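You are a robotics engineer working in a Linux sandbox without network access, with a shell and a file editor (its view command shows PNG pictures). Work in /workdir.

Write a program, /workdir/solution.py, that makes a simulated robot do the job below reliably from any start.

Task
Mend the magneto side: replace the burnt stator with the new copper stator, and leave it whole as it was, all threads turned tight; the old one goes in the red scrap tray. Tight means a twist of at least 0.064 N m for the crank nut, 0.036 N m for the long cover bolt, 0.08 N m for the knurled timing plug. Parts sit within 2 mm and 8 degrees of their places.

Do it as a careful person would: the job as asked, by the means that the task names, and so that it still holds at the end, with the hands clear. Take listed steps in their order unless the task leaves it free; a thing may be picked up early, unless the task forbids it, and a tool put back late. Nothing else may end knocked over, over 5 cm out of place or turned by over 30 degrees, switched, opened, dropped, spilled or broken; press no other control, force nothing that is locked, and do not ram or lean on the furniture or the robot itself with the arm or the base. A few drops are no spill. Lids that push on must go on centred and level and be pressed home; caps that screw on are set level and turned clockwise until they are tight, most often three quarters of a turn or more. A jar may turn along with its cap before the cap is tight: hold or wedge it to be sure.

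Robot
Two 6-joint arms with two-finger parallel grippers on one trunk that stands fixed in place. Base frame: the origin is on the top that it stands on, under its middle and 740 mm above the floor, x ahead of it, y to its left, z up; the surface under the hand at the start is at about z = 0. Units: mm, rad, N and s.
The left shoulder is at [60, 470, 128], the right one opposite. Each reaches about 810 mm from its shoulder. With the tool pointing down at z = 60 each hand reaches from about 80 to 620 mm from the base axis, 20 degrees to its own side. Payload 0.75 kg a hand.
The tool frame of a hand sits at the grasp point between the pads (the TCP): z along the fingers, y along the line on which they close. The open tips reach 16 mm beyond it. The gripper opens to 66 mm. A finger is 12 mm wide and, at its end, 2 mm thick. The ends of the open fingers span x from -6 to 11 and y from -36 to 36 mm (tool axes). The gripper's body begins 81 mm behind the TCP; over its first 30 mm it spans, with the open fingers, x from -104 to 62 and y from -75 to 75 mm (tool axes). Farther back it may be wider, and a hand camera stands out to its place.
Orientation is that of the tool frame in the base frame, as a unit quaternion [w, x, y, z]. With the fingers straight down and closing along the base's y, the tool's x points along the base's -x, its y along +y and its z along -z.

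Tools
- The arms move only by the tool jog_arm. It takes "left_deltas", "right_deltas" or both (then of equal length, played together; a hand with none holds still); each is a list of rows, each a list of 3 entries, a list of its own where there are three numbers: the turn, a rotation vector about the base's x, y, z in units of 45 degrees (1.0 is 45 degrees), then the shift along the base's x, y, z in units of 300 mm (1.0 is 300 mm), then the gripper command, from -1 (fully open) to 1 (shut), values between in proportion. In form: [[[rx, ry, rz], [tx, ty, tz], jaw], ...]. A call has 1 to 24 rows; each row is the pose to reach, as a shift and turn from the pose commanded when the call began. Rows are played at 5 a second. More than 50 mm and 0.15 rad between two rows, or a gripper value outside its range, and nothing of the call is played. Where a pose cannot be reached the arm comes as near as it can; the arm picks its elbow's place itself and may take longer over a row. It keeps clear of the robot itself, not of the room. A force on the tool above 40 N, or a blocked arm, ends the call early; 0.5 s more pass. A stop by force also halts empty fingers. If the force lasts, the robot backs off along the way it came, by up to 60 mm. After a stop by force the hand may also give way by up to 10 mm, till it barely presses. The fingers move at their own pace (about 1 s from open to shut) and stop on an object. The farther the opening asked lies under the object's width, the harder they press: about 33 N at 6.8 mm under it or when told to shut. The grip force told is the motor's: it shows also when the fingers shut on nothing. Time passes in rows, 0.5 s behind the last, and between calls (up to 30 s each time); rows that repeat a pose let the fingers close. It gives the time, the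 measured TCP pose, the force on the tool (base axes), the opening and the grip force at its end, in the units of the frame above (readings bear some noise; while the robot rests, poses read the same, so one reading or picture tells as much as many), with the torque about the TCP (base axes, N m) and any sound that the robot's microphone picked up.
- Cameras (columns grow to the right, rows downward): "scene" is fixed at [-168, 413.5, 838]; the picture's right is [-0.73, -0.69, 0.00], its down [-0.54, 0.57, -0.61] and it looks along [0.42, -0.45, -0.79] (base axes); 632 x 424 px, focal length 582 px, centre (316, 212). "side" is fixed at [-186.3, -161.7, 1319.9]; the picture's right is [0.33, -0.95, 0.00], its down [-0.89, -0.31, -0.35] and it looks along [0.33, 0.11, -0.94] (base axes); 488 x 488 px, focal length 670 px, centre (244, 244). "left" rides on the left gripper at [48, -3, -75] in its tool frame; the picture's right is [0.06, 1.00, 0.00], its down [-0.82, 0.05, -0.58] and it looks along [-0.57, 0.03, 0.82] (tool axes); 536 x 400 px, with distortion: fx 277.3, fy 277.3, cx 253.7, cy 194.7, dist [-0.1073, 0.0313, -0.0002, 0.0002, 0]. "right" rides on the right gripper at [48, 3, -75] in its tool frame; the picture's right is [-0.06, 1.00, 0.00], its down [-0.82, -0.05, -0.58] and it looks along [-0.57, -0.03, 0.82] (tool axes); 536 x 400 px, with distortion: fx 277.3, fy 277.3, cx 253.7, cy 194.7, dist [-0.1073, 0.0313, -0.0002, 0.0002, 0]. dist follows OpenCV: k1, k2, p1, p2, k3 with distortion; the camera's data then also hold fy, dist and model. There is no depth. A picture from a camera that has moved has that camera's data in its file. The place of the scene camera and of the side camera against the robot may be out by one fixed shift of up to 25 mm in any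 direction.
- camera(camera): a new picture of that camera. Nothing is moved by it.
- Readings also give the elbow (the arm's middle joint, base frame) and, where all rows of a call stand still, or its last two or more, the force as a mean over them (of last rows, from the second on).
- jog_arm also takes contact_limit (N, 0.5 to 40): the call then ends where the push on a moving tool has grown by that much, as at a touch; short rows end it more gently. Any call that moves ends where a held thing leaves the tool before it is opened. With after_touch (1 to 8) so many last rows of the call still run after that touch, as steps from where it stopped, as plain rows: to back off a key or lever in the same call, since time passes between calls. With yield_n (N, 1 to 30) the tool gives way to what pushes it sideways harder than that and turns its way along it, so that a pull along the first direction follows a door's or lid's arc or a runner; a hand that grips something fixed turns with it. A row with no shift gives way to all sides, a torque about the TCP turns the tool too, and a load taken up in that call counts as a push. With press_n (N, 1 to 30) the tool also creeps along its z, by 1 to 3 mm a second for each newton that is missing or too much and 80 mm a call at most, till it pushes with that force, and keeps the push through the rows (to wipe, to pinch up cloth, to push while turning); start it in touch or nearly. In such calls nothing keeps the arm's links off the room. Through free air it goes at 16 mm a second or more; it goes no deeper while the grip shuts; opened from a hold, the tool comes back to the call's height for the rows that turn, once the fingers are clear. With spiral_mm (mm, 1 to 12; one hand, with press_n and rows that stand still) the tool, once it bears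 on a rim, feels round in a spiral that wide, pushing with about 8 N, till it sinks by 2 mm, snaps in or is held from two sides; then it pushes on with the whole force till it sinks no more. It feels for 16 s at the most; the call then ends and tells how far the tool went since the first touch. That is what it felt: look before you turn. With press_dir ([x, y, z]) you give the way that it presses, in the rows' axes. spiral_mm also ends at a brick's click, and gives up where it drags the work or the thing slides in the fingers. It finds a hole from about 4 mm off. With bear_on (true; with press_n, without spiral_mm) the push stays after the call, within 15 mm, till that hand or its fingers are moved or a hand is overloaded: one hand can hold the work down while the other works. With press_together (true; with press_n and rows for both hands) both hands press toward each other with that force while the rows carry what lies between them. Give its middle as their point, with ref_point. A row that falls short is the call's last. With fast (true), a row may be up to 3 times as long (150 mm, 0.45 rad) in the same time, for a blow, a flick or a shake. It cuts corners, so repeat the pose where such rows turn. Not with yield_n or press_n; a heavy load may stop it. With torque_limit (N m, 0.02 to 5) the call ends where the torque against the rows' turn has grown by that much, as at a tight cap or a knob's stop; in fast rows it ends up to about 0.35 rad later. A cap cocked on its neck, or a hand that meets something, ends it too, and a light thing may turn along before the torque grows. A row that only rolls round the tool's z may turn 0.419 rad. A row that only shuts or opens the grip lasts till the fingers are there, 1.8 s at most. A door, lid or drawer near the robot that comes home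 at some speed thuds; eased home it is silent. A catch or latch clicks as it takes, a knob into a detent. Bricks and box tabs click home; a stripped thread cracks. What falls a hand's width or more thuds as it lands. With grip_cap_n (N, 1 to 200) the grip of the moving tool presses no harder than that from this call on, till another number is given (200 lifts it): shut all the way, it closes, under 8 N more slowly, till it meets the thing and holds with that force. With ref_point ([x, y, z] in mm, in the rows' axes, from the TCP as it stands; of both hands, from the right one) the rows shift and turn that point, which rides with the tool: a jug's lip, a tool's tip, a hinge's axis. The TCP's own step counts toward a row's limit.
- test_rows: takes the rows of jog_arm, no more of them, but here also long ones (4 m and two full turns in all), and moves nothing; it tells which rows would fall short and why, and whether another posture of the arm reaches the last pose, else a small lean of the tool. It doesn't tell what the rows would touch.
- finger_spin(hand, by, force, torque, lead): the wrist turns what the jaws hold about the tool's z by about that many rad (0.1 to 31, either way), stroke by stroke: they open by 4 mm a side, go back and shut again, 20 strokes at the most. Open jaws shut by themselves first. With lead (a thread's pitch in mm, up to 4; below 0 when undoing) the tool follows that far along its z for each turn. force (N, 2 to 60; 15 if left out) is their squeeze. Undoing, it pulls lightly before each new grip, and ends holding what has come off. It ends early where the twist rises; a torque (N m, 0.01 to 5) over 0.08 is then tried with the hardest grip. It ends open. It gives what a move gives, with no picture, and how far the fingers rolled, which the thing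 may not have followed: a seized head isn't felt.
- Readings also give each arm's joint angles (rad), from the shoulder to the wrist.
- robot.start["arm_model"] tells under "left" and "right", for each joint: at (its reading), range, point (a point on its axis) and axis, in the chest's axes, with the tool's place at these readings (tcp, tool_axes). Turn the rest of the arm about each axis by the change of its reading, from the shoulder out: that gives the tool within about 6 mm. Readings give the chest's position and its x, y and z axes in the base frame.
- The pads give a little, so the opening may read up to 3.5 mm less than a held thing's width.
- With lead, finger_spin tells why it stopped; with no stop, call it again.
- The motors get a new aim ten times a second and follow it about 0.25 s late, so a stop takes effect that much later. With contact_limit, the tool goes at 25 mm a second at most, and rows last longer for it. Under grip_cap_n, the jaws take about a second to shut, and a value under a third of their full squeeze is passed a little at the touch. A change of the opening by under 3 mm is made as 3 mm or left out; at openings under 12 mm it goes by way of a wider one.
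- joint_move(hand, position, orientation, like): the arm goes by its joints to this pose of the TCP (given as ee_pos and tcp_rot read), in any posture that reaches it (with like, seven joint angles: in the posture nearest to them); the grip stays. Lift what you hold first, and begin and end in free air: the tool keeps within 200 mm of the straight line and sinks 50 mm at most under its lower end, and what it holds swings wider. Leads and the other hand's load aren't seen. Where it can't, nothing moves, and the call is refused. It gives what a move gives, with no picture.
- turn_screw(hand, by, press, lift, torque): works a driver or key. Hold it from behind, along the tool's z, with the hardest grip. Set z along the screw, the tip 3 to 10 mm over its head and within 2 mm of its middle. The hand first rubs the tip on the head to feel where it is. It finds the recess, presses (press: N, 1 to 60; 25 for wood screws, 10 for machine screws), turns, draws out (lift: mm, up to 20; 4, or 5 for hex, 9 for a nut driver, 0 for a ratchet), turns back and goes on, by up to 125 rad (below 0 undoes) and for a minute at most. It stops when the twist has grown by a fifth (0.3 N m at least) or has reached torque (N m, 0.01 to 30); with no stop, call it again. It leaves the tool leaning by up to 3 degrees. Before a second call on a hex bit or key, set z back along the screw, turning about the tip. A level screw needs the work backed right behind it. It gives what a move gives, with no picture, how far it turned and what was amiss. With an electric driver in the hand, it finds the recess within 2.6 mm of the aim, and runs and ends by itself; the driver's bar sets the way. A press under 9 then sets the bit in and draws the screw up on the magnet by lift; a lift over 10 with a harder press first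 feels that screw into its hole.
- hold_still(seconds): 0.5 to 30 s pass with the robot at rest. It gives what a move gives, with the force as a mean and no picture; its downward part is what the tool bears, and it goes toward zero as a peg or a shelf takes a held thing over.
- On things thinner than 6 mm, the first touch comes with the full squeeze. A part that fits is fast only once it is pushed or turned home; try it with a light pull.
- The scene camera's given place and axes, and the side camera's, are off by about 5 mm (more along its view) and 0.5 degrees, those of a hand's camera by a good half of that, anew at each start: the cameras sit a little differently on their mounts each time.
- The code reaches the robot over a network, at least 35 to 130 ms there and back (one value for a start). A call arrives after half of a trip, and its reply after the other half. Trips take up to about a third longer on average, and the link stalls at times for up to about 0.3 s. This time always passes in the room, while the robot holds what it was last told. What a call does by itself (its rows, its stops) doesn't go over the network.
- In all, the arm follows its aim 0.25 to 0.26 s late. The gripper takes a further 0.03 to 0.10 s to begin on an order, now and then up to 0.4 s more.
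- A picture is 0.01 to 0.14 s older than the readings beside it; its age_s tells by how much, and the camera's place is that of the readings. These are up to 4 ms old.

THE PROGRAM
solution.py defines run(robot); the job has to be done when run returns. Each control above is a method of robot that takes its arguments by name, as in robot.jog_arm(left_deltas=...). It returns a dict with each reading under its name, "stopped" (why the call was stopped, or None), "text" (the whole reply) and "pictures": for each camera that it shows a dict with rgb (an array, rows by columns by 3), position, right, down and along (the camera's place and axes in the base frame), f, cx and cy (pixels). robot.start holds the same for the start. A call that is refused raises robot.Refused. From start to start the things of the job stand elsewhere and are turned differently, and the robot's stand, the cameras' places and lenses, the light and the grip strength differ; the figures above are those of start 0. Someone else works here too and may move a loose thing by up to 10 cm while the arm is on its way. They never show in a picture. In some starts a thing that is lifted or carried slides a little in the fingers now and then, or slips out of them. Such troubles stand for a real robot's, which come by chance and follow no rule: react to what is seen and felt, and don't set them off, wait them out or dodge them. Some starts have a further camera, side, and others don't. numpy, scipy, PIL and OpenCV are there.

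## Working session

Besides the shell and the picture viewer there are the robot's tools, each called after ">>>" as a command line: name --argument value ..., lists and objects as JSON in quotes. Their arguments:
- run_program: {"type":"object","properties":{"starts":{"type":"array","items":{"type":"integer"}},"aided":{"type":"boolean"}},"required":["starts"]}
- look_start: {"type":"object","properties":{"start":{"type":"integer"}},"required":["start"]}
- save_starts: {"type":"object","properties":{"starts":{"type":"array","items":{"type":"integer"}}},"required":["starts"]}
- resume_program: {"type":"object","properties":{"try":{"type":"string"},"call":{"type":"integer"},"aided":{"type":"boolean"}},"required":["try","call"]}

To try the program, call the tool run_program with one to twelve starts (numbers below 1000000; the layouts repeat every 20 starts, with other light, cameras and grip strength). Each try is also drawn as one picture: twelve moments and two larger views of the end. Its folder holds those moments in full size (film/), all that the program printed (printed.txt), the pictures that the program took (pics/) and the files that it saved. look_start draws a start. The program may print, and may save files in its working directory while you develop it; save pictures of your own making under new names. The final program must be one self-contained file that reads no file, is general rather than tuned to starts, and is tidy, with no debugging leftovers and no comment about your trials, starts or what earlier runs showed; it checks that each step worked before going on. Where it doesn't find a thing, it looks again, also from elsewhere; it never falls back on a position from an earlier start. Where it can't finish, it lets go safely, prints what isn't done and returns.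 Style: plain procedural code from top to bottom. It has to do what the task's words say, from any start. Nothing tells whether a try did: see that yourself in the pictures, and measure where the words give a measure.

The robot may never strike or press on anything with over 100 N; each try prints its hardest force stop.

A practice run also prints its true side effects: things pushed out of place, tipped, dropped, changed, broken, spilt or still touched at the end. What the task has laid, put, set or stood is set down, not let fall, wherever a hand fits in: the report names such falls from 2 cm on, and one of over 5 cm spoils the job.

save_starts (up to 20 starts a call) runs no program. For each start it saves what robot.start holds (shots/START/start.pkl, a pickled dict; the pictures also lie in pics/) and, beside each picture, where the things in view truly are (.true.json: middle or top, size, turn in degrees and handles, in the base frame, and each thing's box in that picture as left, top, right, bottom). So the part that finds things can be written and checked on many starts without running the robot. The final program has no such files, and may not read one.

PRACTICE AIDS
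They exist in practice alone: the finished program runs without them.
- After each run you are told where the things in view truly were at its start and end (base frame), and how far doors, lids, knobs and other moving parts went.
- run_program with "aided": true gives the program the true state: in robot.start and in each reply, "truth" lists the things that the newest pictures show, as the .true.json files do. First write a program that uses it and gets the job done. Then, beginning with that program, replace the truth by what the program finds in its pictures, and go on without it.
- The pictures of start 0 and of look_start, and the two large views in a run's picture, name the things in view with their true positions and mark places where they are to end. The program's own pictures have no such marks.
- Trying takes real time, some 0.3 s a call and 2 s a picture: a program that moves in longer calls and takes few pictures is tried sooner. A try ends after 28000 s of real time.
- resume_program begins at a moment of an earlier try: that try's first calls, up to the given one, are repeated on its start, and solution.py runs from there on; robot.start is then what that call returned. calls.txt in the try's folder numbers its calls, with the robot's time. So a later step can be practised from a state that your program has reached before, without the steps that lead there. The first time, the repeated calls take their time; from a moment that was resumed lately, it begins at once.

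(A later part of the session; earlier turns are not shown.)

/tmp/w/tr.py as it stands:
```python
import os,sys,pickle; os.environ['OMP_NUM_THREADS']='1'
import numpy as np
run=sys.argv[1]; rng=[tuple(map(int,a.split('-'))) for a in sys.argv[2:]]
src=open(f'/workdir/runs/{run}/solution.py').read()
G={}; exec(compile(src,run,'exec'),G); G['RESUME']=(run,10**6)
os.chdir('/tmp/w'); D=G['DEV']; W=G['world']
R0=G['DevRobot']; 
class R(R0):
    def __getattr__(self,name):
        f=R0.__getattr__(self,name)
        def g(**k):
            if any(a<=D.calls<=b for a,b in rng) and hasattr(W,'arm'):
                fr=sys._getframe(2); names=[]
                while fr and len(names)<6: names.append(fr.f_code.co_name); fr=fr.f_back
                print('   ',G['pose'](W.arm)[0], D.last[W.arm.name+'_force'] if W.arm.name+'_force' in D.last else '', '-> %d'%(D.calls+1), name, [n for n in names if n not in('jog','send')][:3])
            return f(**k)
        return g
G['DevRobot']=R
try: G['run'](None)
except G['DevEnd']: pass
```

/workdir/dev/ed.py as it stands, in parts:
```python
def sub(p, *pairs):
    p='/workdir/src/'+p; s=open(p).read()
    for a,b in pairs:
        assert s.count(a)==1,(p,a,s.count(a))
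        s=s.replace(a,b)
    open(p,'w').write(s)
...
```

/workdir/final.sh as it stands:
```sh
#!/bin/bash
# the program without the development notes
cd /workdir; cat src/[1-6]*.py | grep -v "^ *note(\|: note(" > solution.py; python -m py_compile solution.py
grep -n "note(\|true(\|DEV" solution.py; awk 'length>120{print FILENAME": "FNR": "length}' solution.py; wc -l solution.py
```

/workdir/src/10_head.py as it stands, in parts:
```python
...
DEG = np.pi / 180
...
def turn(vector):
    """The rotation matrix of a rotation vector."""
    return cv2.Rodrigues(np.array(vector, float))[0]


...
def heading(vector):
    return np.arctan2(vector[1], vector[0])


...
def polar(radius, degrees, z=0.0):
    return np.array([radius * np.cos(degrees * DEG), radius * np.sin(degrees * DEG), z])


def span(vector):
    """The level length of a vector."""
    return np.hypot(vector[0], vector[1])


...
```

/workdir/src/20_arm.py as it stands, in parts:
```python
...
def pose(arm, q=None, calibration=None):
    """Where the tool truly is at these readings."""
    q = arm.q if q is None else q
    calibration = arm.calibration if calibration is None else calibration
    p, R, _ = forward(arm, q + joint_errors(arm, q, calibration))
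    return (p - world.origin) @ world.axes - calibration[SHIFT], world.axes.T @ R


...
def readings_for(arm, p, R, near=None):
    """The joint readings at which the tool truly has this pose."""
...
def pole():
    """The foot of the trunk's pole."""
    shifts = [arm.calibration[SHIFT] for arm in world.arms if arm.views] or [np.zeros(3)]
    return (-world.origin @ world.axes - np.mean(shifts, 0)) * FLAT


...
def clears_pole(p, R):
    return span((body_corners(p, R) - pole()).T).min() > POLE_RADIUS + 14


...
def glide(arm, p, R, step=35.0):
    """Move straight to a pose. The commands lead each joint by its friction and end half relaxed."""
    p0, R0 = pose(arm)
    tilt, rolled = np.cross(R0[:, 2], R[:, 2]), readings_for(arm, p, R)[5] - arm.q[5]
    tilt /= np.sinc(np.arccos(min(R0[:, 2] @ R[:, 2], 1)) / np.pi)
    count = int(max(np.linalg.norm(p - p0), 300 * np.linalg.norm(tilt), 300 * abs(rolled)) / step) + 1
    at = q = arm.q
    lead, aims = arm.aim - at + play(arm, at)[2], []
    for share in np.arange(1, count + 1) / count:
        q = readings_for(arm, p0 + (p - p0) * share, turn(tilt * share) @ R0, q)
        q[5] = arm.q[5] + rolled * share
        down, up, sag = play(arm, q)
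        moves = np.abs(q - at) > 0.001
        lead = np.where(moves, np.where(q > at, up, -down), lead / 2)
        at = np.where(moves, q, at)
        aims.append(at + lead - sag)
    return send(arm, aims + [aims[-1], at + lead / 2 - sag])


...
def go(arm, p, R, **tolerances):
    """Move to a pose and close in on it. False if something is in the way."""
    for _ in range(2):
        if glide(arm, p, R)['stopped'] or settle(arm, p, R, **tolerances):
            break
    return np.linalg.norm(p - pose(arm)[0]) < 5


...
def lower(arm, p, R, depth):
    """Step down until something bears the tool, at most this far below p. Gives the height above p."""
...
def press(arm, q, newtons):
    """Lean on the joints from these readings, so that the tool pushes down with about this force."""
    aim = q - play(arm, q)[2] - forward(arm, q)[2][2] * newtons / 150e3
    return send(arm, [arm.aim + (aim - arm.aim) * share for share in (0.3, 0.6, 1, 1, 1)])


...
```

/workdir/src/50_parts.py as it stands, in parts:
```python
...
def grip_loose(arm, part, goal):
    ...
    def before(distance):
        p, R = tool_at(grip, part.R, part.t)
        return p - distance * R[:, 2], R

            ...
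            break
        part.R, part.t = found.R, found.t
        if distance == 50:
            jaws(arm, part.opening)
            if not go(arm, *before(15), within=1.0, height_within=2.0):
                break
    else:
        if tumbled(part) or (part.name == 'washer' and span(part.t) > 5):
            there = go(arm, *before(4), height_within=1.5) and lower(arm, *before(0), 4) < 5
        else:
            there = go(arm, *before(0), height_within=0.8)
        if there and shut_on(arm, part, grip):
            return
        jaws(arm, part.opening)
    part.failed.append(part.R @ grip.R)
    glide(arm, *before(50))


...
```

```bash
cd /workdir; python - <<'E'
exec(open('dev/ed.py').read())
sub('20_arm.py',('''    """Move straight to a pose. The commands lead each joint by its friction and end half relaxed."""
''','''    """Move straight to a pose, but round the pole. The commands lead each joint by its friction."""
'''),('''        q = readings_for(arm, p0 + (p - p0) * share, turn(tilt * share) @ R0, q)
        q[5] = arm.q[5] + rolled * share
''','''        point = p0 + (p - p0) * share
        for swerve in range(0, 60, 10):
            q = readings_for(arm, point + polar(swerve, heading(point - pole()) / DEG), turn(tilt * share) @ R0, q)
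            q[5] = arm.q[5] + rolled * share
            if share == 1 or span(p - p0) < 50 or clears_pole(*pose(arm, q)):
                break
'''))
sub('50_parts.py',('''            there = go(arm, *before(4), height_within=1.5) and lower(arm, *before(0), 4) < 5
''','''            there = go(arm, *before(4), height_within=1.5) and lower(arm, *before(0), 4) < 5
            press(arm, arm.q, 4)
'''))
E
python /tmp/w/tr.py 057_start504 332-346 | cut -c1-200; cat /tmp/w/rp.py; cat dev/switch.py
```

```text
    [ -0.27   1.05 122.96] [0.4, 1.0, 1.0] -> 333 jog_arm ['roll', 'take_head', 'unscrew']
    [ -0.5    0.86 122.9 ] [0.5, 0.1, 1.9] -> 334 jog_arm ['settle', 'take_head', 'unscrew']
    [ -0.71   1.52 122.97] [-2.6, 5.2, -2.7] -> 335 jog_arm ['jaws', 'take_head', 'unscrew']
    [ -1.68   1.61 122.91] [-1.6, 4.4, 0.2] -> 336 jog_arm ['roll', 'unscrew', 'take_off_nut']
    [  0.26   1.89 123.77] [-0.2, 4.6, 1.1] -> 337 jog_arm ['glide', 'rise', 'unscrew']
    [  0.2    1.4  133.25] [-0.7, 3.0, -4.8] -> 338 jog_arm ['jaws', 'shut_on', 'take_off_nut']
    [  0.17   1.35 133.48] [-1.1, 2.8, -4.0] -> 339 jog_arm ['glide', 'lift_off', 'handle']
    [  0.79  -0.47 136.67] [1.9, -7.3, -1.3] -> 340 jog_arm ['glide', 'travel', 'set_down']
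    [-101.71   63.24  136.58] [1.5, -11.9, 0.5] -> 341 jog_arm ['glide', 'travel', 'set_down']
    [-121.89   74.98  136.08] [0.8, -10.8, -0.8] -> 342 jog_arm ['glide', 'travel', 'set_down']
    [-206.83   71.96  135.73] [1.8, 9.1, -2.7] -> 343 joint_move ['swing', 'glide', 'travel']
    [-206.82   72.21  135.84] [0.8, 4.1, -1.7] -> 344 jog_arm ['glide', 'lower', 'set_down']
    [-207.54   72.47  135.75] [0.7, 4.0, -1.4] -> 345 joint_move ['swing', 'glide', 'lower']
    [-207.61   72.47  135.75] [0.3, -0.5, 0.3] -> 346 jog_arm ['glide', 'rise', 'set_down']
Stopped because the crank nut meets something where it is to be set down. Not done: take off the crank nut; take off the washer; take off the flywheel; put the burnt stator in the scrap tray; fit the 
    [-207.49   71.31  157.02] [-1.0, -2.1, -3.6] -> 347 jog_arm ['glide', 'travel', 'stand_clear']
import os,sys,traceback; os.environ['OMP_NUM_THREADS']='1'
import numpy as np
run=sys.argv[1]
G = {}; exec(compile(open('/workdir/solution.py').read(), run, 'exec'), G)
G['DEV'].out=sys.stdout
try: G['real_run'](G['DevRobot'](None,(run,10**6)))
except G['DevEnd']: pass
except RuntimeError as e: print(e)
"""usage: switch.py RUN CALL 'statements': replay RUN with its own program up to CALL, then go on with the present source"""
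import sys,glob
run,n,todo=sys.argv[1],int(sys.argv[2]),sys.argv[3]
old=open(f'/workdir/runs/{run}/solution.py').read(); old=old[:old.rindex('RESUME = ')]
new=''.join(open(f).read() for f in sorted(glob.glob('/workdir/src/[1-6]*.py'))).replace('world = Record()\n','').replace('def run(robot):','def new_run(robot):')
open('/workdir/solution.py','w').write(old+f'''
RESUME = ({run!r}, {n})
NEW = {new!r}
class Switch(BaseException): pass
old_call = call
def call(control, **k):
    r = old_call(control, **k)
    if DEV.calls == {n}: raise Switch()
    return r
def run(robot):
    DEV.out = open('log.txt', 'w')
    try:
        try: real_run(DevRobot(robot, RESUME))
        except Switch: pass
        exec(NEW, globals())
        for name, part in vars(make_parts()).items():
            mine = getattr(world.parts, name)
            for key, value in vars(part).items():
                if key not in ('R', 't', 'mounted', 'placed', 'fallen', 'grip', 'failed'): setattr(mine, key, value)
        note('SWITCH')
        exec({todo!r}, globals())
        note('DONE')
    except Exception: traceback.print_exc(file=DEV.out); print('CRASH', traceback.format_exc()[-300:])
''')
```

```bash
cd /workdir; python dev/switch.py 057_start504 341 'P=world.parts; set_down(world.arm,P.nut.spot); put_aside(P.washer); note("back"); refit_washer(); refit_nut()' && python -m py_compile solution.py
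```

```text
(no output)
```

>>> resume_program --try "057_start504" --call 341 --aided true

```text
start 504: the program ran to its end; ended at 873 s after 175 calls; force stops 0; side effects: none; picture: runs/058_start504/film.png
truly, at the start (base frame, mm): small sprocket middle [220.0, -72.0, 69.0], turned -90.0 degrees; domed magneto cover middle [194.0, 69.0, 94.0], turned -90.0 degrees; neutral switch middle [150.0, -65.0, 64.0], turned -90.0 degrees; copper stator middle [178.0, -201.0, 8.0], turned 177.0 degrees; sprocket collar middle [220.0, -72.0, 81.0], turned -90.0 degrees; long cover bolt middle [266.0, 22.0, 88.0], turned -90.0 degrees; long cover bolt middle [192.0, 140.0, 88.0], turned -90.0 degrees; long cover bolt middle [127.0, 18.0, 88.0], turned -90.0 degrees; knurled timing plug middle [195.0, 60.0, 130.0], turned -90.0 degrees; mag scrap top [188.0, 295.0, 4.0], turned -95.0 degrees; leaflet middle [489.0, 122.0, 133.0], turned -86.0 degrees; red scrap tray middle [188.0, 295.0, 11.0], turned -95.0 degrees
truly, at the end (base frame, mm): small flywheel middle [195.0, 60.0, 75.0], turned -90.0 degrees; thick washer middle [195.0, 60.0, 96.0], turned -90.0 degrees; small sprocket middle [220.0, -72.0, 69.0], turned -90.0 degrees; hollow dowel middle [259.0, 110.0, 60.0], turned -89.0 degrees; hollow dowel middle [125.0, 100.0, 60.0], turned -90.0 degrees; domed magneto cover middle [309.0, 473.0, 34.0], turned -90.0 degrees; neutral switch middle [150.0, -65.0, 64.0], turned -90.0 degrees; copper stator middle [178.0, -201.0, 8.0], turned 177.0 degrees; pick-up coil middle [253.0, 60.0, 64.0], turned -90.0 degrees; sprocket collar middle [220.0, -72.0, 81.0], turned -90.0 degrees; crank nut middle [195.0, 60.0, 103.0], turned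 61.0 degrees; long cover bolt middle [380.0, 426.0, 37.0], turned 110.0 degrees; long cover bolt middle [306.0, 544.0, 37.0], turned 84.0 degrees; long cover bolt middle [241.0, 422.0, 37.0], turned 124.0 degrees; knurled timing plug middle [310.0, 464.0, 70.0], turned -90.0 degrees; mag scrap top [188.0, 295.0, 4.0], turned -95.0 degrees
```

```bash
cd /workdir; sed -n '/SWITCH/,$p' runs/058_start504/log.txt | grep -v twist | cut -c1-160; ./final.sh
```

```text
[341 590] SWITCH
[348 620] down crank nut 0.2 
[357 632] sight left 12 212 0.96 [-0.45 -0.2  -0.14] [-0.08  0.1   0.02]
[362 638] shut washer 28.6 [  0.19  -3.57 109.02] T[0, 0, 96] y0 t0
[370 648] shut washer 23.8 [  0.25  -3.01 110.94] T[0, 0, 96] y0 t0
[372 651] lifted washer [  1.03  -4.59 134.06] T[1, -1, 119] y0 t0
[379 660] down washer 0.2 T[-175, 109, 2] y0 t0
[382 664] back
[387 669]  guess washer [-174.87  108.9    -0.52] 0.0 t 0 1.0 1.0 56 True
[387 669] found washer [-174.87  108.9    -0.52] 0.0 t 0 T[-175, 110, 2] y0 t0
[387 669]  grip [ 0.  0. -1.] 0 0.0
[391 674]  again [-0.19 -0.19  0.44] 0.0 t 0 0.98 0.98
[396 679]  again [-0.04 -0.1  -0.52] 0.0 t 0 0.95 0.95
[404 689] shut washer 23.8 [-175.48  106.06   16.62] T[-175, 109, 2] y0 t0
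[405 689]  hold washer [-0.18  0.32 -0.02] [-0. -0. -0.] 0.87 0.71 T[-175, 109, 2] y0 t0
[411 698]  over washer [ -0.02  -3.01 128.16] T[0, 0, 113] y0 t0
[417 705]  rests washer -0.1 [ -0.17  -3.03 110.36] T[0, 0, 96] y0 t0
[434 726]  pinch 23.8 [ -0.08  -3.2  110.88] T[0, 0, 96] y0 t0
[442 736]  guess crank nut [-273.4    80.63   -1.93] 29.5 t 0 0.97 0.97 60 True
[442 736]  guess crank nut [-153.11    0.38    0.24] 10.3 t 0 0.3 0.3 19 False
[442 736] found crank nut [-273.4    80.63   -1.93] 29.5 t 0 T[-273, 82, 6] y29 t0
[442 736]  grip [ 0.  0. -1.] 59 0.5
[446 743]  again [0.58 0.75 1.2 ] 28.8 t 0 1.0 1.0
[449 745]  again [0.23 0.1  0.68] 28.8 t 0 0.97 0.97
[451 748] shut crank nut 16.3 [-270.86   81.23   18.73] T[-272, 83, 6] y29 t0
[452 748]  hold crank nut [0.02 0.2  0.09] [0.   0.01 0.47] 0.98 0.71 T[-272, 83, 6] y29 t0
[461 764]  over crank nut [  0.25   2.04 130.38] T[0, -1, 118] y144 t0
[464 768]  rests crank nut 0.2 [  0.05   2.59 122.97] T[0, 0, 110] y144 t0
[513 869] tight crank nut left -0.6 T[0, 0, 103] y151 t0
[516 873] DONE
1926 solution.py
```

>>> run_program --starts '[2000,2001,2002,2003,2004,2005,2006,2007,2008,2009,2010,2011]'

```text
start 2000: the program ran to its end; ended at 1336 s after 804 calls; force stops 1, the hardest at 59 N; side effects: none; picture: runs/059_start2000/film.png
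truly, at the start (base frame, mm): small sprocket middle [270.0, -72.0, 69.0], turned -90.0 degrees; domed magneto cover middle [244.0, 69.0, 94.0], turned -90.0 degrees; neutral switch middle [200.0, -65.0, 64.0], turned -90.0 degrees; copper stator middle [178.0, -263.0, 8.0], turned -18.0 degrees; sprocket collar middle [270.0, -72.0, 81.0], turned -90.0 degrees; long cover bolt middle [316.0, 23.0, 88.0], turned -90.0 degrees; long cover bolt middle [242.0, 140.0, 88.0], turned -90.0 degrees; long cover bolt middle [177.0, 18.0, 88.0], turned -90.0 degrees; knurled timing plug middle [245.0, 60.0, 130.0], turned -90.0 degrees; mag scrap top [314.0, 249.0, 4.0], turned -108.0 degrees; red scrap tray middle [314.0, 249.0, 11.0], turned -108.0 degrees; leaflet middle [530.0, -85.0, 133.0], turned -80.0 degrees
truly, at the end (base frame, mm): small sprocket middle [270.0, -72.0, 69.0], turned -90.0 degrees; domed magneto cover middle [244.0, 69.0, 94.0], turned -90.0 degrees; neutral switch middle [200.0, -65.0, 64.0], turned -90.0 degrees; copper stator middle [245.0, 60.0, 66.0], turned -90.0 degrees; sprocket collar middle [270.0, -72.0, 81.0], turned -90.0 degrees; long cover bolt middle [316.0, 23.0, 94.0], turned -53.0 degrees; long cover bolt middle [114.0, 237.0, 5.0], turned 164.0 degrees; long cover bolt middle [177.0, 18.0, 94.0], turned -13.0 degrees; knurled timing plug middle [245.0, 61.0, 130.0], turned -89.0 degrees; burnt stator middle [312.0, 247.0, 12.0], turned -90.0 degrees; mag scrap top [314.0, 249.0, 4.0], turned -108.0 degrees; red scrap tray middle [314.0, 249.0, 11.0], turned -108.0 degrees
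Trying again, because the cover left the fingers.
Stopped because the fingers do not find the cover bolt. Not done: tighten the cover bolts; tighten the timing plug

start 2001: the program ran to its end; ended at 1509 s after 913 calls; force stops 0; side effects: none; picture: runs/059_start2001/film.png
truly, at the start (base frame, mm): small sprocket middle [270.0, -72.0, 69.0], turned -90.0 degrees; domed magneto cover middle [244.0, 69.0, 94.0], turned -90.0 degrees; neutral switch middle [200.0, -65.0, 64.0], turned -90.0 degrees; copper stator middle [101.0, -218.0, 8.0], turned -178.0 degrees; sprocket collar middle [270.0, -72.0, 81.0], turned -90.0 degrees; long cover bolt middle [316.0, 23.0, 88.0], turned -90.0 degrees; long cover bolt middle [242.0, 140.0, 88.0], turned -90.0 degrees; long cover bolt middle [177.0, 18.0, 88.0], turned -90.0 degrees; knurled timing plug middle [245.0, 60.0, 130.0], turned -90.0 degrees; mag scrap top [315.0, 306.0, 4.0], turned -82.0 degrees; leaflet middle [475.0, -77.0, 133.0], turned -83.0 degrees; red scrap tray middle [315.0, 306.0, 11.0], turned -82.0 degrees
truly, at the end (base frame, mm): small sprocket middle [270.0, -72.0, 69.0], turned -90.0 degrees; domed magneto cover middle [244.0, 69.0, 94.0], turned -90.0 degrees; neutral switch middle [200.0, -65.0, 64.0], turned -90.0 degrees; copper stator middle [245.0, 60.0, 66.0], turned -90.0 degrees; sprocket collar middle [270.0, -72.0, 81.0], turned -90.0 degrees; long cover bolt middle [316.0, 23.0, 88.0], turned -34.0 degrees; long cover bolt middle [242.0, 140.0, 88.0], turned 82.0 degrees; long cover bolt middle [177.0, 18.0, 88.0], turned 114.0 degrees; knurled timing plug middle [245.0, 60.0, 130.0], turned -90.0 degrees; burnt stator middle [316.0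, 307.0, 12.0], turned -90.0 degrees; mag scrap top [315.0, 306.0, 4.0], turned -82.0 degrees; red scrap tray middle [315.0, 306.0, 11.0], turned -82.0 degrees
Trying again, because the cover does not go into its place as it is held.
The stator is replaced and the engine is whole again.

start 2002: the program ran to its end; ended at 1602 s after 937 calls; force stops 0; side effects: none; picture: runs/059_start2002/film.png
truly, at the start (base frame, mm): small sprocket middle [220.0, -122.0, 69.0], turned -90.0 degrees; domed magneto cover middle [194.0, 19.0, 94.0], turned -90.0 degrees; neutral switch middle [150.0, -115.0, 64.0], turned -90.0 degrees; copper stator middle [107.0, -226.0, 8.0], turned 70.0 degrees; sprocket collar middle [220.0, -122.0, 81.0], turned -90.0 degrees; long cover bolt middle [266.0, -27.0, 88.0], turned -90.0 degrees; long cover bolt middle [192.0, 90.0, 88.0], turned -90.0 degrees; long cover bolt middle [127.0, -32.0, 88.0], turned -90.0 degrees; knurled timing plug middle [195.0, 10.0, 130.0], turned -90.0 degrees; mag scrap top [226.0, 229.0, 4.0], turned -86.0 degrees; leaflet middle [446.0, -118.0, 133.0], turned -87.0 degrees; red scrap tray middle [226.0, 229.0, 11.0], turned -86.0 degrees
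truly, at the end (base frame, mm): small sprocket middle [220.0, -122.0, 69.0], turned -90.0 degrees; domed magneto cover middle [194.0, 18.0, 94.0], turned -90.0 degrees; neutral switch middle [150.0, -115.0, 64.0], turned -90.0 degrees; copper stator middle [195.0, 10.0, 66.0], turned -90.0 degrees; sprocket collar middle [220.0, -122.0, 81.0], turned -90.0 degrees; long cover bolt middle [266.0, -27.0, 88.0], turned 94.0 degrees; long cover bolt middle [192.0, 90.0, 88.0], turned 73.0 degrees; long cover bolt middle [127.0, -32.0, 88.0], turned -64.0 degrees; knurled timing plug middle [195.0, 10.0, 130.0], turned -90.0 degrees; burnt stator middle [227.0, 225.0, 12.0], turned -90.0 degrees; mag scrap top [226.0, 229.0, 4.0], turned -86.0 degrees; red scrap tray middle [226.0, 229.0, 11.0], turned -86.0 degrees; leaflet middle [446.0, -118.0, 133.0], turned -87.0 degrees
The stator is replaced and the engine is whole again.

start 2003: the program ran to its end; ended at 1578 s after 974 calls; force stops 0; side effects: none; picture: runs/059_start2003/film.png
truly, at the start (base frame, mm): small sprocket middle [270.0, -172.0, 69.0], turned -90.0 degrees; domed magneto cover middle [244.0, -31.0, 94.0], turned -90.0 degrees; neutral switch middle [200.0, -165.0, 64.0], turned -90.0 degrees; copper stator middle [112.0, -219.0, 8.0], turned -3.0 degrees; sprocket collar middle [270.0, -172.0, 81.0], turned -90.0 degrees; long cover bolt middle [316.0, -77.0, 88.0], turned -90.0 degrees; long cover bolt middle [242.0, 40.0, 88.0], turned -90.0 degrees; long cover bolt middle [177.0, -82.0, 88.0], turned -90.0 degrees; knurled timing plug middle [245.0, -40.0, 130.0], turned -90.0 degrees; mag scrap top [278.0, 171.0, 4.0], turned -60.0 degrees; red scrap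 tray middle [278.0, 171.0, 11.0], turned -60.0 degrees; leaflet middle [545.0, -41.0, 133.0], turned -84.0 degrees
truly, at the end (base frame, mm): small sprocket middle [270.0, -172.0, 69.0], turned -90.0 degrees; domed magneto cover middle [244.0, -32.0, 94.0], turned -90.0 degrees; neutral switch middle [200.0, -165.0, 64.0], turned -90.0 degrees; copper stator middle [245.0, -40.0, 66.0], turned -90.0 degrees; sprocket collar middle [270.0, -172.0, 81.0], turned -90.0 degrees; long cover bolt middle [316.0, -77.0, 88.0], turned 67.0 degrees; long cover bolt middle [242.0, 40.0, 88.0], turned 66.0 degrees; long cover bolt middle [177.0, -82.0, 88.0], turned 92.0 degrees; knurled timing plug middle [245.0, -40.0, 130.0], turned -90.0 degrees; burnt stator middle [278.0, 171.0, 12.0], turned -89.0 degrees; mag scrap top [278.0, 171.0, 4.0], turned -60.0 degrees; red scrap tray middle [278.0, 171.0, 11.0], turned -60.0 degrees
The stator is replaced and the engine is whole again.

start 2004: the program ran to its end; ended at 1232 s after 776 calls; force stops 0; side effects: none; picture: runs/059_start2004/film.png
truly, at the start (base frame, mm): small sprocket middle [220.0, -72.0, 69.0], turned -90.0 degrees; domed magneto cover middle [194.0, 69.0, 94.0], turned -90.0 degrees; neutral switch middle [150.0, -65.0, 64.0], turned -90.0 degrees; copper stator middle [178.0, -201.0, 8.0], turned 177.0 degrees; sprocket collar middle [220.0, -72.0, 81.0], turned -90.0 degrees; long cover bolt middle [266.0, 22.0, 88.0], turned -90.0 degrees; long cover bolt middle [192.0, 140.0, 88.0], turned -90.0 degrees; long cover bolt middle [127.0, 18.0, 88.0], turned -90.0 degrees; knurled timing plug middle [195.0, 60.0, 130.0], turned -90.0 degrees; mag scrap top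 [188.0, 295.0, 4.0], turned -95.0 degrees; leaflet middle [489.0, 122.0, 133.0], turned -86.0 degrees; red scrap tray middle [188.0, 295.0, 11.0], turned -95.0 degrees
truly, at the end (base frame, mm): small sprocket middle [220.0, -72.0, 69.0], turned -90.0 degrees; domed magneto cover middle [194.0, 68.0, 94.0], turned -90.0 degrees; neutral switch middle [150.0, -65.0, 64.0], turned -90.0 degrees; copper stator middle [195.0, 60.0, 66.0], turned -90.0 degrees; sprocket collar middle [220.0, -72.0, 81.0], turned -90.0 degrees; long cover bolt middle [266.0, 22.0, 94.0], turned -134.0 degrees; long cover bolt middle [17.0, 303.0, 5.0], turned 51.0 degrees; long cover bolt middle [127.0, 18.0, 94.0], turned -37.0 degrees; knurled timing plug middle [195.0, 59.0, 130.0], turned -90.0 degrees; burnt stator middle [190.0, 291.0, 12.0], turned -90.0 degrees; mag scrap top [188.0, 295.0, 4.0], turned -95.0 degrees; red scrap tray middle [188.0, 295.0, 11.0], turned -95.0 degrees
Stopped because the fingers do not find the cover bolt. Not done: tighten the cover bolts; tighten the timing plug

start 2005: the program ran to its end; ended at 1451 s after 839 calls; force stops 0; side effects: none; picture: runs/059_start2005/film.png
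truly, at the start (base frame, mm): small sprocket middle [270.0, -72.0, 69.0], turned -90.0 degrees; domed magneto cover middle [244.0, 69.0, 94.0], turned -90.0 degrees; neutral switch middle [200.0, -65.0, 64.0], turned -90.0 degrees; copper stator middle [102.0, -146.0, 8.0], turned 169.0 degrees; sprocket collar middle [270.0, -72.0, 81.0], turned -90.0 degrees; long cover bolt middle [316.0, 22.0, 88.0], turned -90.0 degrees; long cover bolt middle [242.0, 140.0, 88.0], turned -90.0 degrees; long cover bolt middle [177.0, 18.0, 88.0], turned -90.0 degrees; knurled timing plug middle [245.0, 60.0, 130.0], turned -90.0 degrees; mag scrap top [214.0, 325.0, 4.0], turned -75.0 degrees; leaflet middle [459.0, 62.0, 133.0], turned -93.0 degrees; red scrap tray middle [214.0, 325.0, 11.0], turned -75.0 degrees
truly, at the end (base frame, mm): small sprocket middle [270.0, -72.0, 69.0], turned -90.0 degrees; domed magneto cover middle [244.0, 68.0, 94.0], turned -90.0 degrees; neutral switch middle [200.0, -65.0, 64.0], turned -90.0 degrees; copper stator middle [245.0, 60.0, 66.0], turned -91.0 degrees; sprocket collar middle [270.0, -72.0, 81.0], turned -90.0 degrees; long cover bolt middle [316.0, 22.0, 88.0], turned 88.0 degrees; long cover bolt middle [242.0, 140.0, 88.0], turned 86.0 degrees; long cover bolt middle [177.0, 18.0, 88.0], turned 71.0 degrees; knurled timing plug middle [245.0, 59.0, 130.0], turned -90.0 degrees; burnt stator middle [218.0, 329.0, 12.0], turned -90.0 degrees; mag scrap top [214.0, 325.0, 4.0], turned -75.0 degrees; red scrap tray middle [214.0, 325.0, 11.0], turned -75.0 degrees
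The stator is replaced and the engine is whole again.

start 2006: the program ran to its end; ended at 1509 s after 906 calls; force stops 0; side effects: none; picture: runs/059_start2006/film.png
truly, at the start (base frame, mm): small sprocket middle [270.0, -172.0, 69.0], turned -90.0 degrees; domed magneto cover middle [244.0, -31.0, 94.0], turned -90.0 degrees; neutral switch middle [200.0, -165.0, 64.0], turned -90.0 degrees; copper stator middle [34.0, -192.0, 8.0], turned -62.0 degrees; sprocket collar middle [270.0, -172.0, 81.0], turned -90.0 degrees; long cover bolt middle [316.0, -78.0, 88.0], turned -90.0 degrees; long cover bolt middle [242.0, 40.0, 88.0], turned -90.0 degrees; long cover bolt middle [177.0, -82.0, 88.0], turned -90.0 degrees; knurled timing plug middle [245.0, -40.0, 130.0], turned -90.0 degrees; mag scrap top [177.0, 214.0, 4.0], turned -87.0 degrees; leaflet middle [492.0, -195.0, 133.0], turned -93.0 degrees; red scrap tray middle [177.0, 214.0, 11.0], turned -87.0 degrees
truly, at the end (base frame, mm): small sprocket middle [270.0, -172.0, 69.0], turned -90.0 degrees; domed magneto cover middle [244.0, -32.0, 94.0], turned -90.0 degrees; neutral switch middle [200.0, -165.0, 64.0], turned -90.0 degrees; copper stator middle [245.0, -40.0, 66.0], turned -90.0 degrees; sprocket collar middle [270.0, -172.0, 81.0], turned -90.0 degrees; long cover bolt middle [316.0, -78.0, 88.0], turned 85.0 degrees; long cover bolt middle [242.0, 40.0, 88.0], turned 75.0 degrees; long cover bolt middle [177.0, -82.0, 88.0], turned 125.0 degrees; knurled timing plug middle [245.0, -40.0, 130.0], turned -90.0 degrees; burnt stator middle [177.0, 213.0, 12.0], turned -90.0 degrees; mag scrap top [177.0, 214.0, 4.0], turned -87.0 degrees; leaflet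 middle [492.0, -195.0, 133.0], turned -93.0 degrees; red scrap tray middle [177.0, 214.0, 11.0], turned -87.0 degrees
The stator is replaced and the engine is whole again.

start 2007: the program ran to its end; ended at 1665 s after 965 calls; force stops 0; side effects: none; picture: runs/059_start2007/film.png
truly, at the start (base frame, mm): small sprocket middle [220.0, -172.0, 69.0], turned -90.0 degrees; domed magneto cover middle [194.0, -31.0, 94.0], turned -90.0 degrees; neutral switch middle [150.0, -165.0, 64.0], turned -90.0 degrees; copper stator middle [25.0, -202.0, 8.0], turned -13.0 degrees; sprocket collar middle [220.0, -172.0, 81.0], turned -90.0 degrees; long cover bolt middle [266.0, -77.0, 88.0], turned -90.0 degrees; long cover bolt middle [192.0, 40.0, 88.0], turned -90.0 degrees; long cover bolt middle [127.0, -82.0, 88.0], turned -90.0 degrees; knurled timing plug middle [195.0, -40.0, 130.0], turned -90.0 degrees; mag scrap top [225.0, 133.0, 4.0], turned -171.0 degrees; leaflet middle [494.0, -103.0, 133.0], turned -91.0 degrees
truly, at the end (base frame, mm): small flywheel middle [384.0, -420.0, 19.0], turned -90.0 degrees; small sprocket middle [220.0, -172.0, 69.0], turned -90.0 degrees; hollow dowel middle [259.0, 10.0, 60.0], turned -90.0 degrees; hollow dowel middle [125.0, 1.0, 60.0], turned -90.0 degrees; domed magneto cover middle [309.0, -574.0, 34.0], turned -89.0 degrees; oil seal middle [195.0, -40.0, 55.0], turned -90.0 degrees; oil seal middle [220.0, -172.0, 55.0], turned -90.0 degrees; neutral switch middle [150.0, -165.0, 64.0], turned -90.0 degrees; copper stator middle [195.0, -40.0, 66.0], turned -90.0 degrees; pick-up coil middle [253.0, -40.0, 64.0], turned -90.0 degrees; sprocket collar middle [220.0, -172.0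, 81.0], turned -90.0 degrees; long cover bolt middle [380.0, -620.0, 37.0], turned 100.0 degrees; long cover bolt middle [306.0, -504.0, 37.0], turned 79.0 degrees; long cover bolt middle [242.0, -626.0, 37.0], turned 116.0 degrees; knurled timing plug middle [310.0, -583.0, 70.0], turned -89.0 degrees; burnt stator middle [227.0, 131.0, 12.0], turned -90.0 degrees
Stopped because the washer could not be moved. Not done: refit the washer; refit and tighten the crank nut; refit the cover; tighten the cover bolts; tighten the timing plug

start 2008: the program ran to its end; ended at 1512 s after 889 calls; force stops 0; side effects: none; picture: runs/059_start2008/film.png
truly, at the start (base frame, mm): small sprocket middle [270.0, -72.0, 69.0], turned -90.0 degrees; domed magneto cover middle [244.0, 69.0, 94.0], turned -90.0 degrees; neutral switch middle [200.0, -65.0, 64.0], turned -90.0 degrees; copper stator middle [159.0, -247.0, 8.0], turned 62.0 degrees; sprocket collar middle [270.0, -72.0, 81.0], turned -90.0 degrees; long cover bolt middle [316.0, 22.0, 88.0], turned -90.0 degrees; long cover bolt middle [242.0, 140.0, 88.0], turned -90.0 degrees; long cover bolt middle [177.0, 18.0, 88.0], turned -90.0 degrees; knurled timing plug middle [245.0, 60.0, 130.0], turned -90.0 degrees; mag scrap top [311.0, 272.0, 4.0], turned -89.0 degrees; leaflet middle [498.0, -1.0, 133.0], turned -90.0 degrees; red scrap tray middle [311.0, 272.0, 11.0], turned -89.0 degrees
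truly, at the end (base frame, mm): small sprocket middle [270.0, -72.0, 69.0], turned -90.0 degrees; domed magneto cover middle [244.0, 68.0, 94.0], turned -90.0 degrees; neutral switch middle [200.0, -65.0, 64.0], turned -90.0 degrees; copper stator middle [245.0, 60.0, 66.0], turned -90.0 degrees; sprocket collar middle [270.0, -72.0, 81.0], turned -90.0 degrees; long cover bolt middle [316.0, 22.0, 88.0], turned 88.0 degrees; long cover bolt middle [242.0, 140.0, 88.0], turned 85.0 degrees; long cover bolt middle [177.0, 18.0, 88.0], turned 46.0 degrees; knurled timing plug middle [245.0, 60.0, 130.0], turned -90.0 degrees; burnt stator middle [319.0, 271.0, 12.0], turned -88.0 degrees; mag scrap top [311.0, 272.0, 4.0], turned -89.0 degrees; red scrap tray middle [311.0, 272.0, 11.0], turned -89.0 degrees
The stator is replaced and the engine is whole again.

start 2009: the program ran to its end; ended at 1493 s after 901 calls; force stops 0; side effects: none; picture: runs/059_start2009/film.png
truly, at the start (base frame, mm): small sprocket middle [220.0, -72.0, 69.0], turned -90.0 degrees; domed magneto cover middle [194.0, 69.0, 94.0], turned -90.0 degrees; neutral switch middle [150.0, -65.0, 64.0], turned -90.0 degrees; copper stator middle [34.0, -246.0, 8.0], turned -89.0 degrees; sprocket collar middle [220.0, -72.0, 81.0], turned -90.0 degrees; long cover bolt middle [266.0, 22.0, 88.0], turned -90.0 degrees; long cover bolt middle [192.0, 140.0, 88.0], turned -90.0 degrees; long cover bolt middle [127.0, 18.0, 88.0], turned -90.0 degrees; knurled timing plug middle [195.0, 60.0, 130.0], turned -90.0 degrees; mag scrap top [151.0, 307.0, 4.0], turned -79.0 degrees; leaflet middle [463.0, 25.0, 133.0], turned -83.0 degrees; red scrap tray middle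 [151.0, 307.0, 11.0], turned -79.0 degrees
truly, at the end (base frame, mm): small sprocket middle [220.0, -72.0, 69.0], turned -90.0 degrees; domed magneto cover middle [194.0, 69.0, 94.0], turned -90.0 degrees; neutral switch middle [150.0, -65.0, 64.0], turned -90.0 degrees; copper stator middle [195.0, 60.0, 66.0], turned -90.0 degrees; sprocket collar middle [220.0, -72.0, 81.0], turned -90.0 degrees; long cover bolt middle [266.0, 22.0, 88.0], turned 67.0 degrees; long cover bolt middle [192.0, 140.0, 88.0], turned 106.0 degrees; long cover bolt middle [127.0, 18.0, 88.0], turned 17.0 degrees; knurled timing plug middle [195.0, 61.0, 130.0], turned -89.0 degrees; burnt stator middle [152.0, 306.0, 12.0], turned -89.0 degrees; mag scrap top [151.0, 307.0, 4.0], turned -79.0 degrees; red scrap tray middle [151.0, 307.0, 11.0], turned -79.0 degrees
The stator is replaced and the engine is whole again.

start 2010: the program ran to its end; ended at 1911 s after 1160 calls; force stops 0; side effects: none; picture: runs/059_start2010/film.png
truly, at the start (base frame, mm): small sprocket middle [270.0, -172.0, 69.0], turned -90.0 degrees; domed magneto cover middle [244.0, -31.0, 94.0], turned -90.0 degrees; neutral switch middle [200.0, -165.0, 64.0], turned -90.0 degrees; copper stator middle [198.0, -254.0, 9.0], turned 174.0 degrees; sprocket collar middle [270.0, -172.0, 81.0], turned -90.0 degrees; long cover bolt middle [316.0, -77.0, 88.0], turned -90.0 degrees; long cover bolt middle [242.0, 40.0, 88.0], turned -90.0 degrees; long cover bolt middle [177.0, -82.0, 88.0], turned -90.0 degrees; knurled timing plug middle [245.0, -40.0, 130.0], turned -90.0 degrees; mag scrap top [165.0, 220.0, 4.0], turned -85.0 degrees; leaflet middle [501.0, -140.0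, 133.0], turned -102.0 degrees; red scrap tray middle [165.0, 220.0, 11.0], turned -85.0 degrees
truly, at the end (base frame, mm): small sprocket middle [270.0, -172.0, 69.0], turned -90.0 degrees; domed magneto cover middle [244.0, -31.0, 94.0], turned -90.0 degrees; neutral switch middle [200.0, -165.0, 64.0], turned -90.0 degrees; copper stator middle [245.0, -40.0, 66.0], turned -90.0 degrees; sprocket collar middle [270.0, -172.0, 81.0], turned -90.0 degrees; long cover bolt middle [316.0, -77.0, 88.0], turned 101.0 degrees; long cover bolt middle [242.0, 40.0, 88.0], turned 11.0 degrees; long cover bolt middle [177.0, -82.0, 88.0], turned 84.0 degrees; knurled timing plug middle [245.0, -40.0, 130.0], turned -90.0 degrees; burnt stator middle [160.0, 217.0, 12.0], turned -90.0 degrees; mag scrap top [165.0, 220.0, 4.0], turned -85.0 degrees; red scrap tray middle [165.0, 220.0, 11.0], turned -85.0 degrees
Trying again, because the washer left the fingers.
The stator is replaced and the engine is whole again.

start 2011: the program ran to its end; ended at 1569 s after 935 calls; force stops 0; side effects: none; picture: runs/059_start2011/film.png
truly, at the start (base frame, mm): small sprocket middle [220.0, -122.0, 69.0], turned -90.0 degrees; domed magneto cover middle [194.0, 19.0, 94.0], turned -90.0 degrees; neutral switch middle [150.0, -115.0, 64.0], turned -90.0 degrees; copper stator middle [113.0, -267.0, 8.0], turned -42.0 degrees; sprocket collar middle [220.0, -122.0, 81.0], turned -90.0 degrees; long cover bolt middle [266.0, -27.0, 88.0], turned -90.0 degrees; long cover bolt middle [192.0, 90.0, 88.0], turned -90.0 degrees; long cover bolt middle [127.0, -32.0, 88.0], turned -90.0 degrees; knurled timing plug middle [195.0, 10.0, 130.0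], turned -90.0 degrees; mag scrap top [115.0, 236.0, 4.0], turned -104.0 degrees; leaflet middle [449.0, 65.0, 133.0], turned -86.0 degrees; red scrap tray middle [115.0, 236.0, 11.0], turned -104.0 degrees
truly, at the end (base frame, mm): small sprocket middle [220.0, -122.0, 69.0], turned -90.0 degrees; domed magneto cover middle [194.0, 18.0, 94.0], turned -90.0 degrees; neutral switch middle [150.0, -115.0, 64.0], turned -90.0 degrees; copper stator middle [195.0, 10.0, 66.0], turned -90.0 degrees; sprocket collar middle [220.0, -122.0, 81.0], turned -90.0 degrees; long cover bolt middle [266.0, -27.0, 88.0], turned 119.0 degrees; long cover bolt middle [192.0, 90.0, 88.0], turned 127.0 degrees; long cover bolt middle [127.0, -32.0, 88.0], turned -143.0 degrees; knurled timing plug middle [195.0, 10.0, 130.0], turned -90.0 degrees; burnt stator middle [116.0, 234.0, 12.0], turned -90.0 degrees; mag scrap top [115.0, 236.0, 4.0], turned -104.0 degrees; red scrap tray middle [115.0, 236.0, 11.0], turned -104.0 degrees
The stator is replaced and the engine is whole again.
```

```bash
cd /workdir; ls runs/059_start2004 | head; ls runs/059_start2004/pics | wc -l; ls runs/059_start2004/pics | grep png | tr '\n' ' ' | cut -c1-2500; echo; head -5 runs/059_start2004/calls.txt | cut -c1-200; cat /tmp/w/ms.py
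```

```text
calls.txt
film
film.png
pics
printed.txt
solution.py
150
000_left.png 000_right.png 000_scene.png 000_side.png 007_left.png 009_left.png 012_left.png 014_left.png 016_left.png 019_left.png 021_left.png 025_right.png 027_right.png 030_right.png 032_right.png 034_right.png 037_right.png 039_right.png 043_left.png 045_left.png 048_left.png 050_left.png 052_right.png 055_right.png 057_right.png 059_right.png 064_left.png 134_left.png 220_left.png 286_left.png 325_left.png 328_left.png 332_left.png 335_left.png 338_left.png 341_left.png 346_left.png 413_left.png 434_left.png 472_left.png 476_left.png 490_left.png 502_left.png 510_right.png 514_right.png 518_right.png 521_right.png 528_right.png 532_right.png 550_right.png 556_left.png 559_left.png 564_left.png 570_left.png 575_left.png 594_left.png 600_left.png 604_left.png 608_left.png 614_left.png 637_left.png 641_left.png 646_left.png 652_left.png 732_left.png 735_left.png 738_left.png 748_left.png 752_left.png 767_left.png 770_left.png 784_left.png 795_left.png 806_left.png 831_left.png 

1 0.8 s joint_move
2 1.6 s joint_move
3 4.0 s joint_move
4 6.0 s joint_move
5 8.2 s joint_move
import sys,glob,cv2,numpy as np
# ms.py out run cols width n...
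out,run,cols,w=sys.argv[1],sys.argv[2],int(sys.argv[3]),int(sys.argv[4]); ims=[]
for n in sys.argv[5:]:
    f=[f for f in glob.glob(f'/workdir/runs/{run}/pics/{int(n):03d}_*.png')][0]
    im=cv2.imread(f); im=cv2.resize(im,(w,w*400//536),interpolation=cv2.INTER_AREA); cv2.putText(im,n,(3,14),0,0.5,(0,255,255),1); ims.append(im)
while len(ims)%cols: ims.append(ims[0]*0)
cv2.imwrite(out,np.vstack([np.hstack(ims[i:i+cols]) for i in range(0,len(ims),cols)]))
```

View /workdir/runs/059_start2004/film.png

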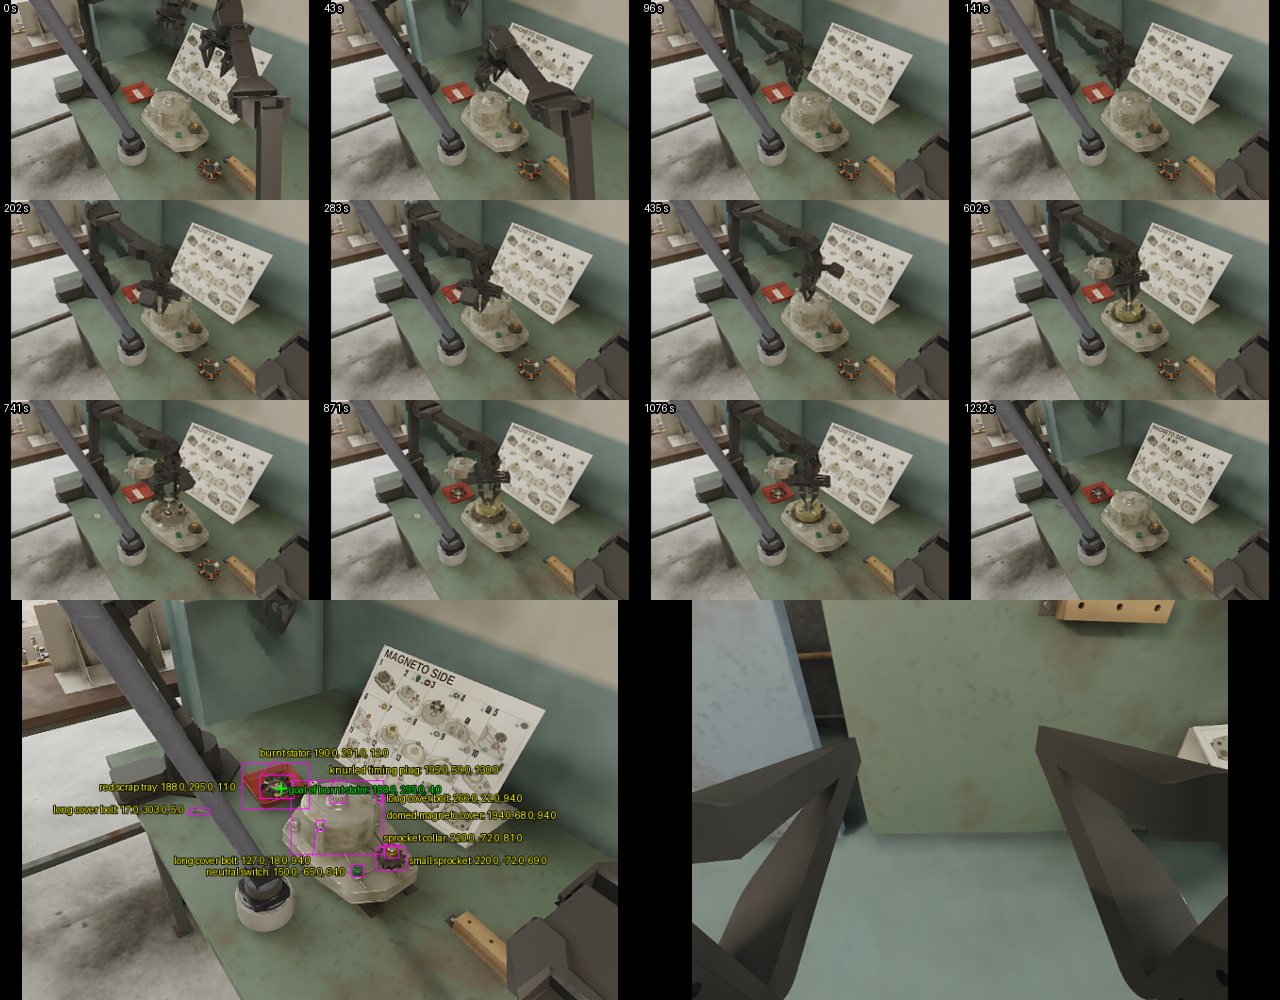

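```bash
cd /workdir; python /tmp/w/ms.py /tmp/w/a.png 059_start2004 4 400 64 134 220 286 325 332 338 341 732 735 748 752; sed -n 60,135p runs/059_start2004/calls.txt | tr '\n' ';' | sed 's/jog_arm/j/g; s/ s / /g' | cut -c1-1500
```

```text
60 85.4 j;61 86.4 j;62 89.8 j;63 90.8 j;64 94.2 j;65 95.6 j;66 96.6 j;67 100.1 j;68 101.0 j;69 104.4 j;70 105.8 j;71 106.8 j;72 110.2 j;73 111.1 j;74 114.5 j;75 115.9 j;76 116.8 j;77 120.2 j;78 121.2 j;79 124.7 j;80 126.0 j;81 127.0 j;82 130.4 j;83 131.4 j;84 134.9 j;85 136.2 j;86 137.2 j;87 140.6 j;88 141.6 j;89 144.9 j;90 146.3 j;91 147.5 j;92 150.8 j;93 151.8 j;94 155.4 j;95 156.8 j;96 157.8 j;97 161.2 j;98 162.2 j;99 165.5 j;100 166.9 j;101 167.9 j;102 171.3 j;103 172.5 j;104 173.7 j;105 174.6 j;106 176.0 j;107 178.0 j;108 179.4 j;109 181.2 j;110 181.2 camera;111 182.8 j;112 184.0 j;113 185.2 j;114 186.4 j;115 187.3 j;116 189.9 j;117 190.9 j;118 193.5 j;119 194.9 j;120 195.8 j;121 198.4 j;122 199.4 j;123 201.9 j;124 203.3 j;125 204.7 j;126 206.1 j;127 207.4 j;128 208.4 j;129 211.0 j;130 211.9 j;131 214.5 j;132 215.9 j;133 216.9 j;134 219.4 j;135 220.4 j;
```

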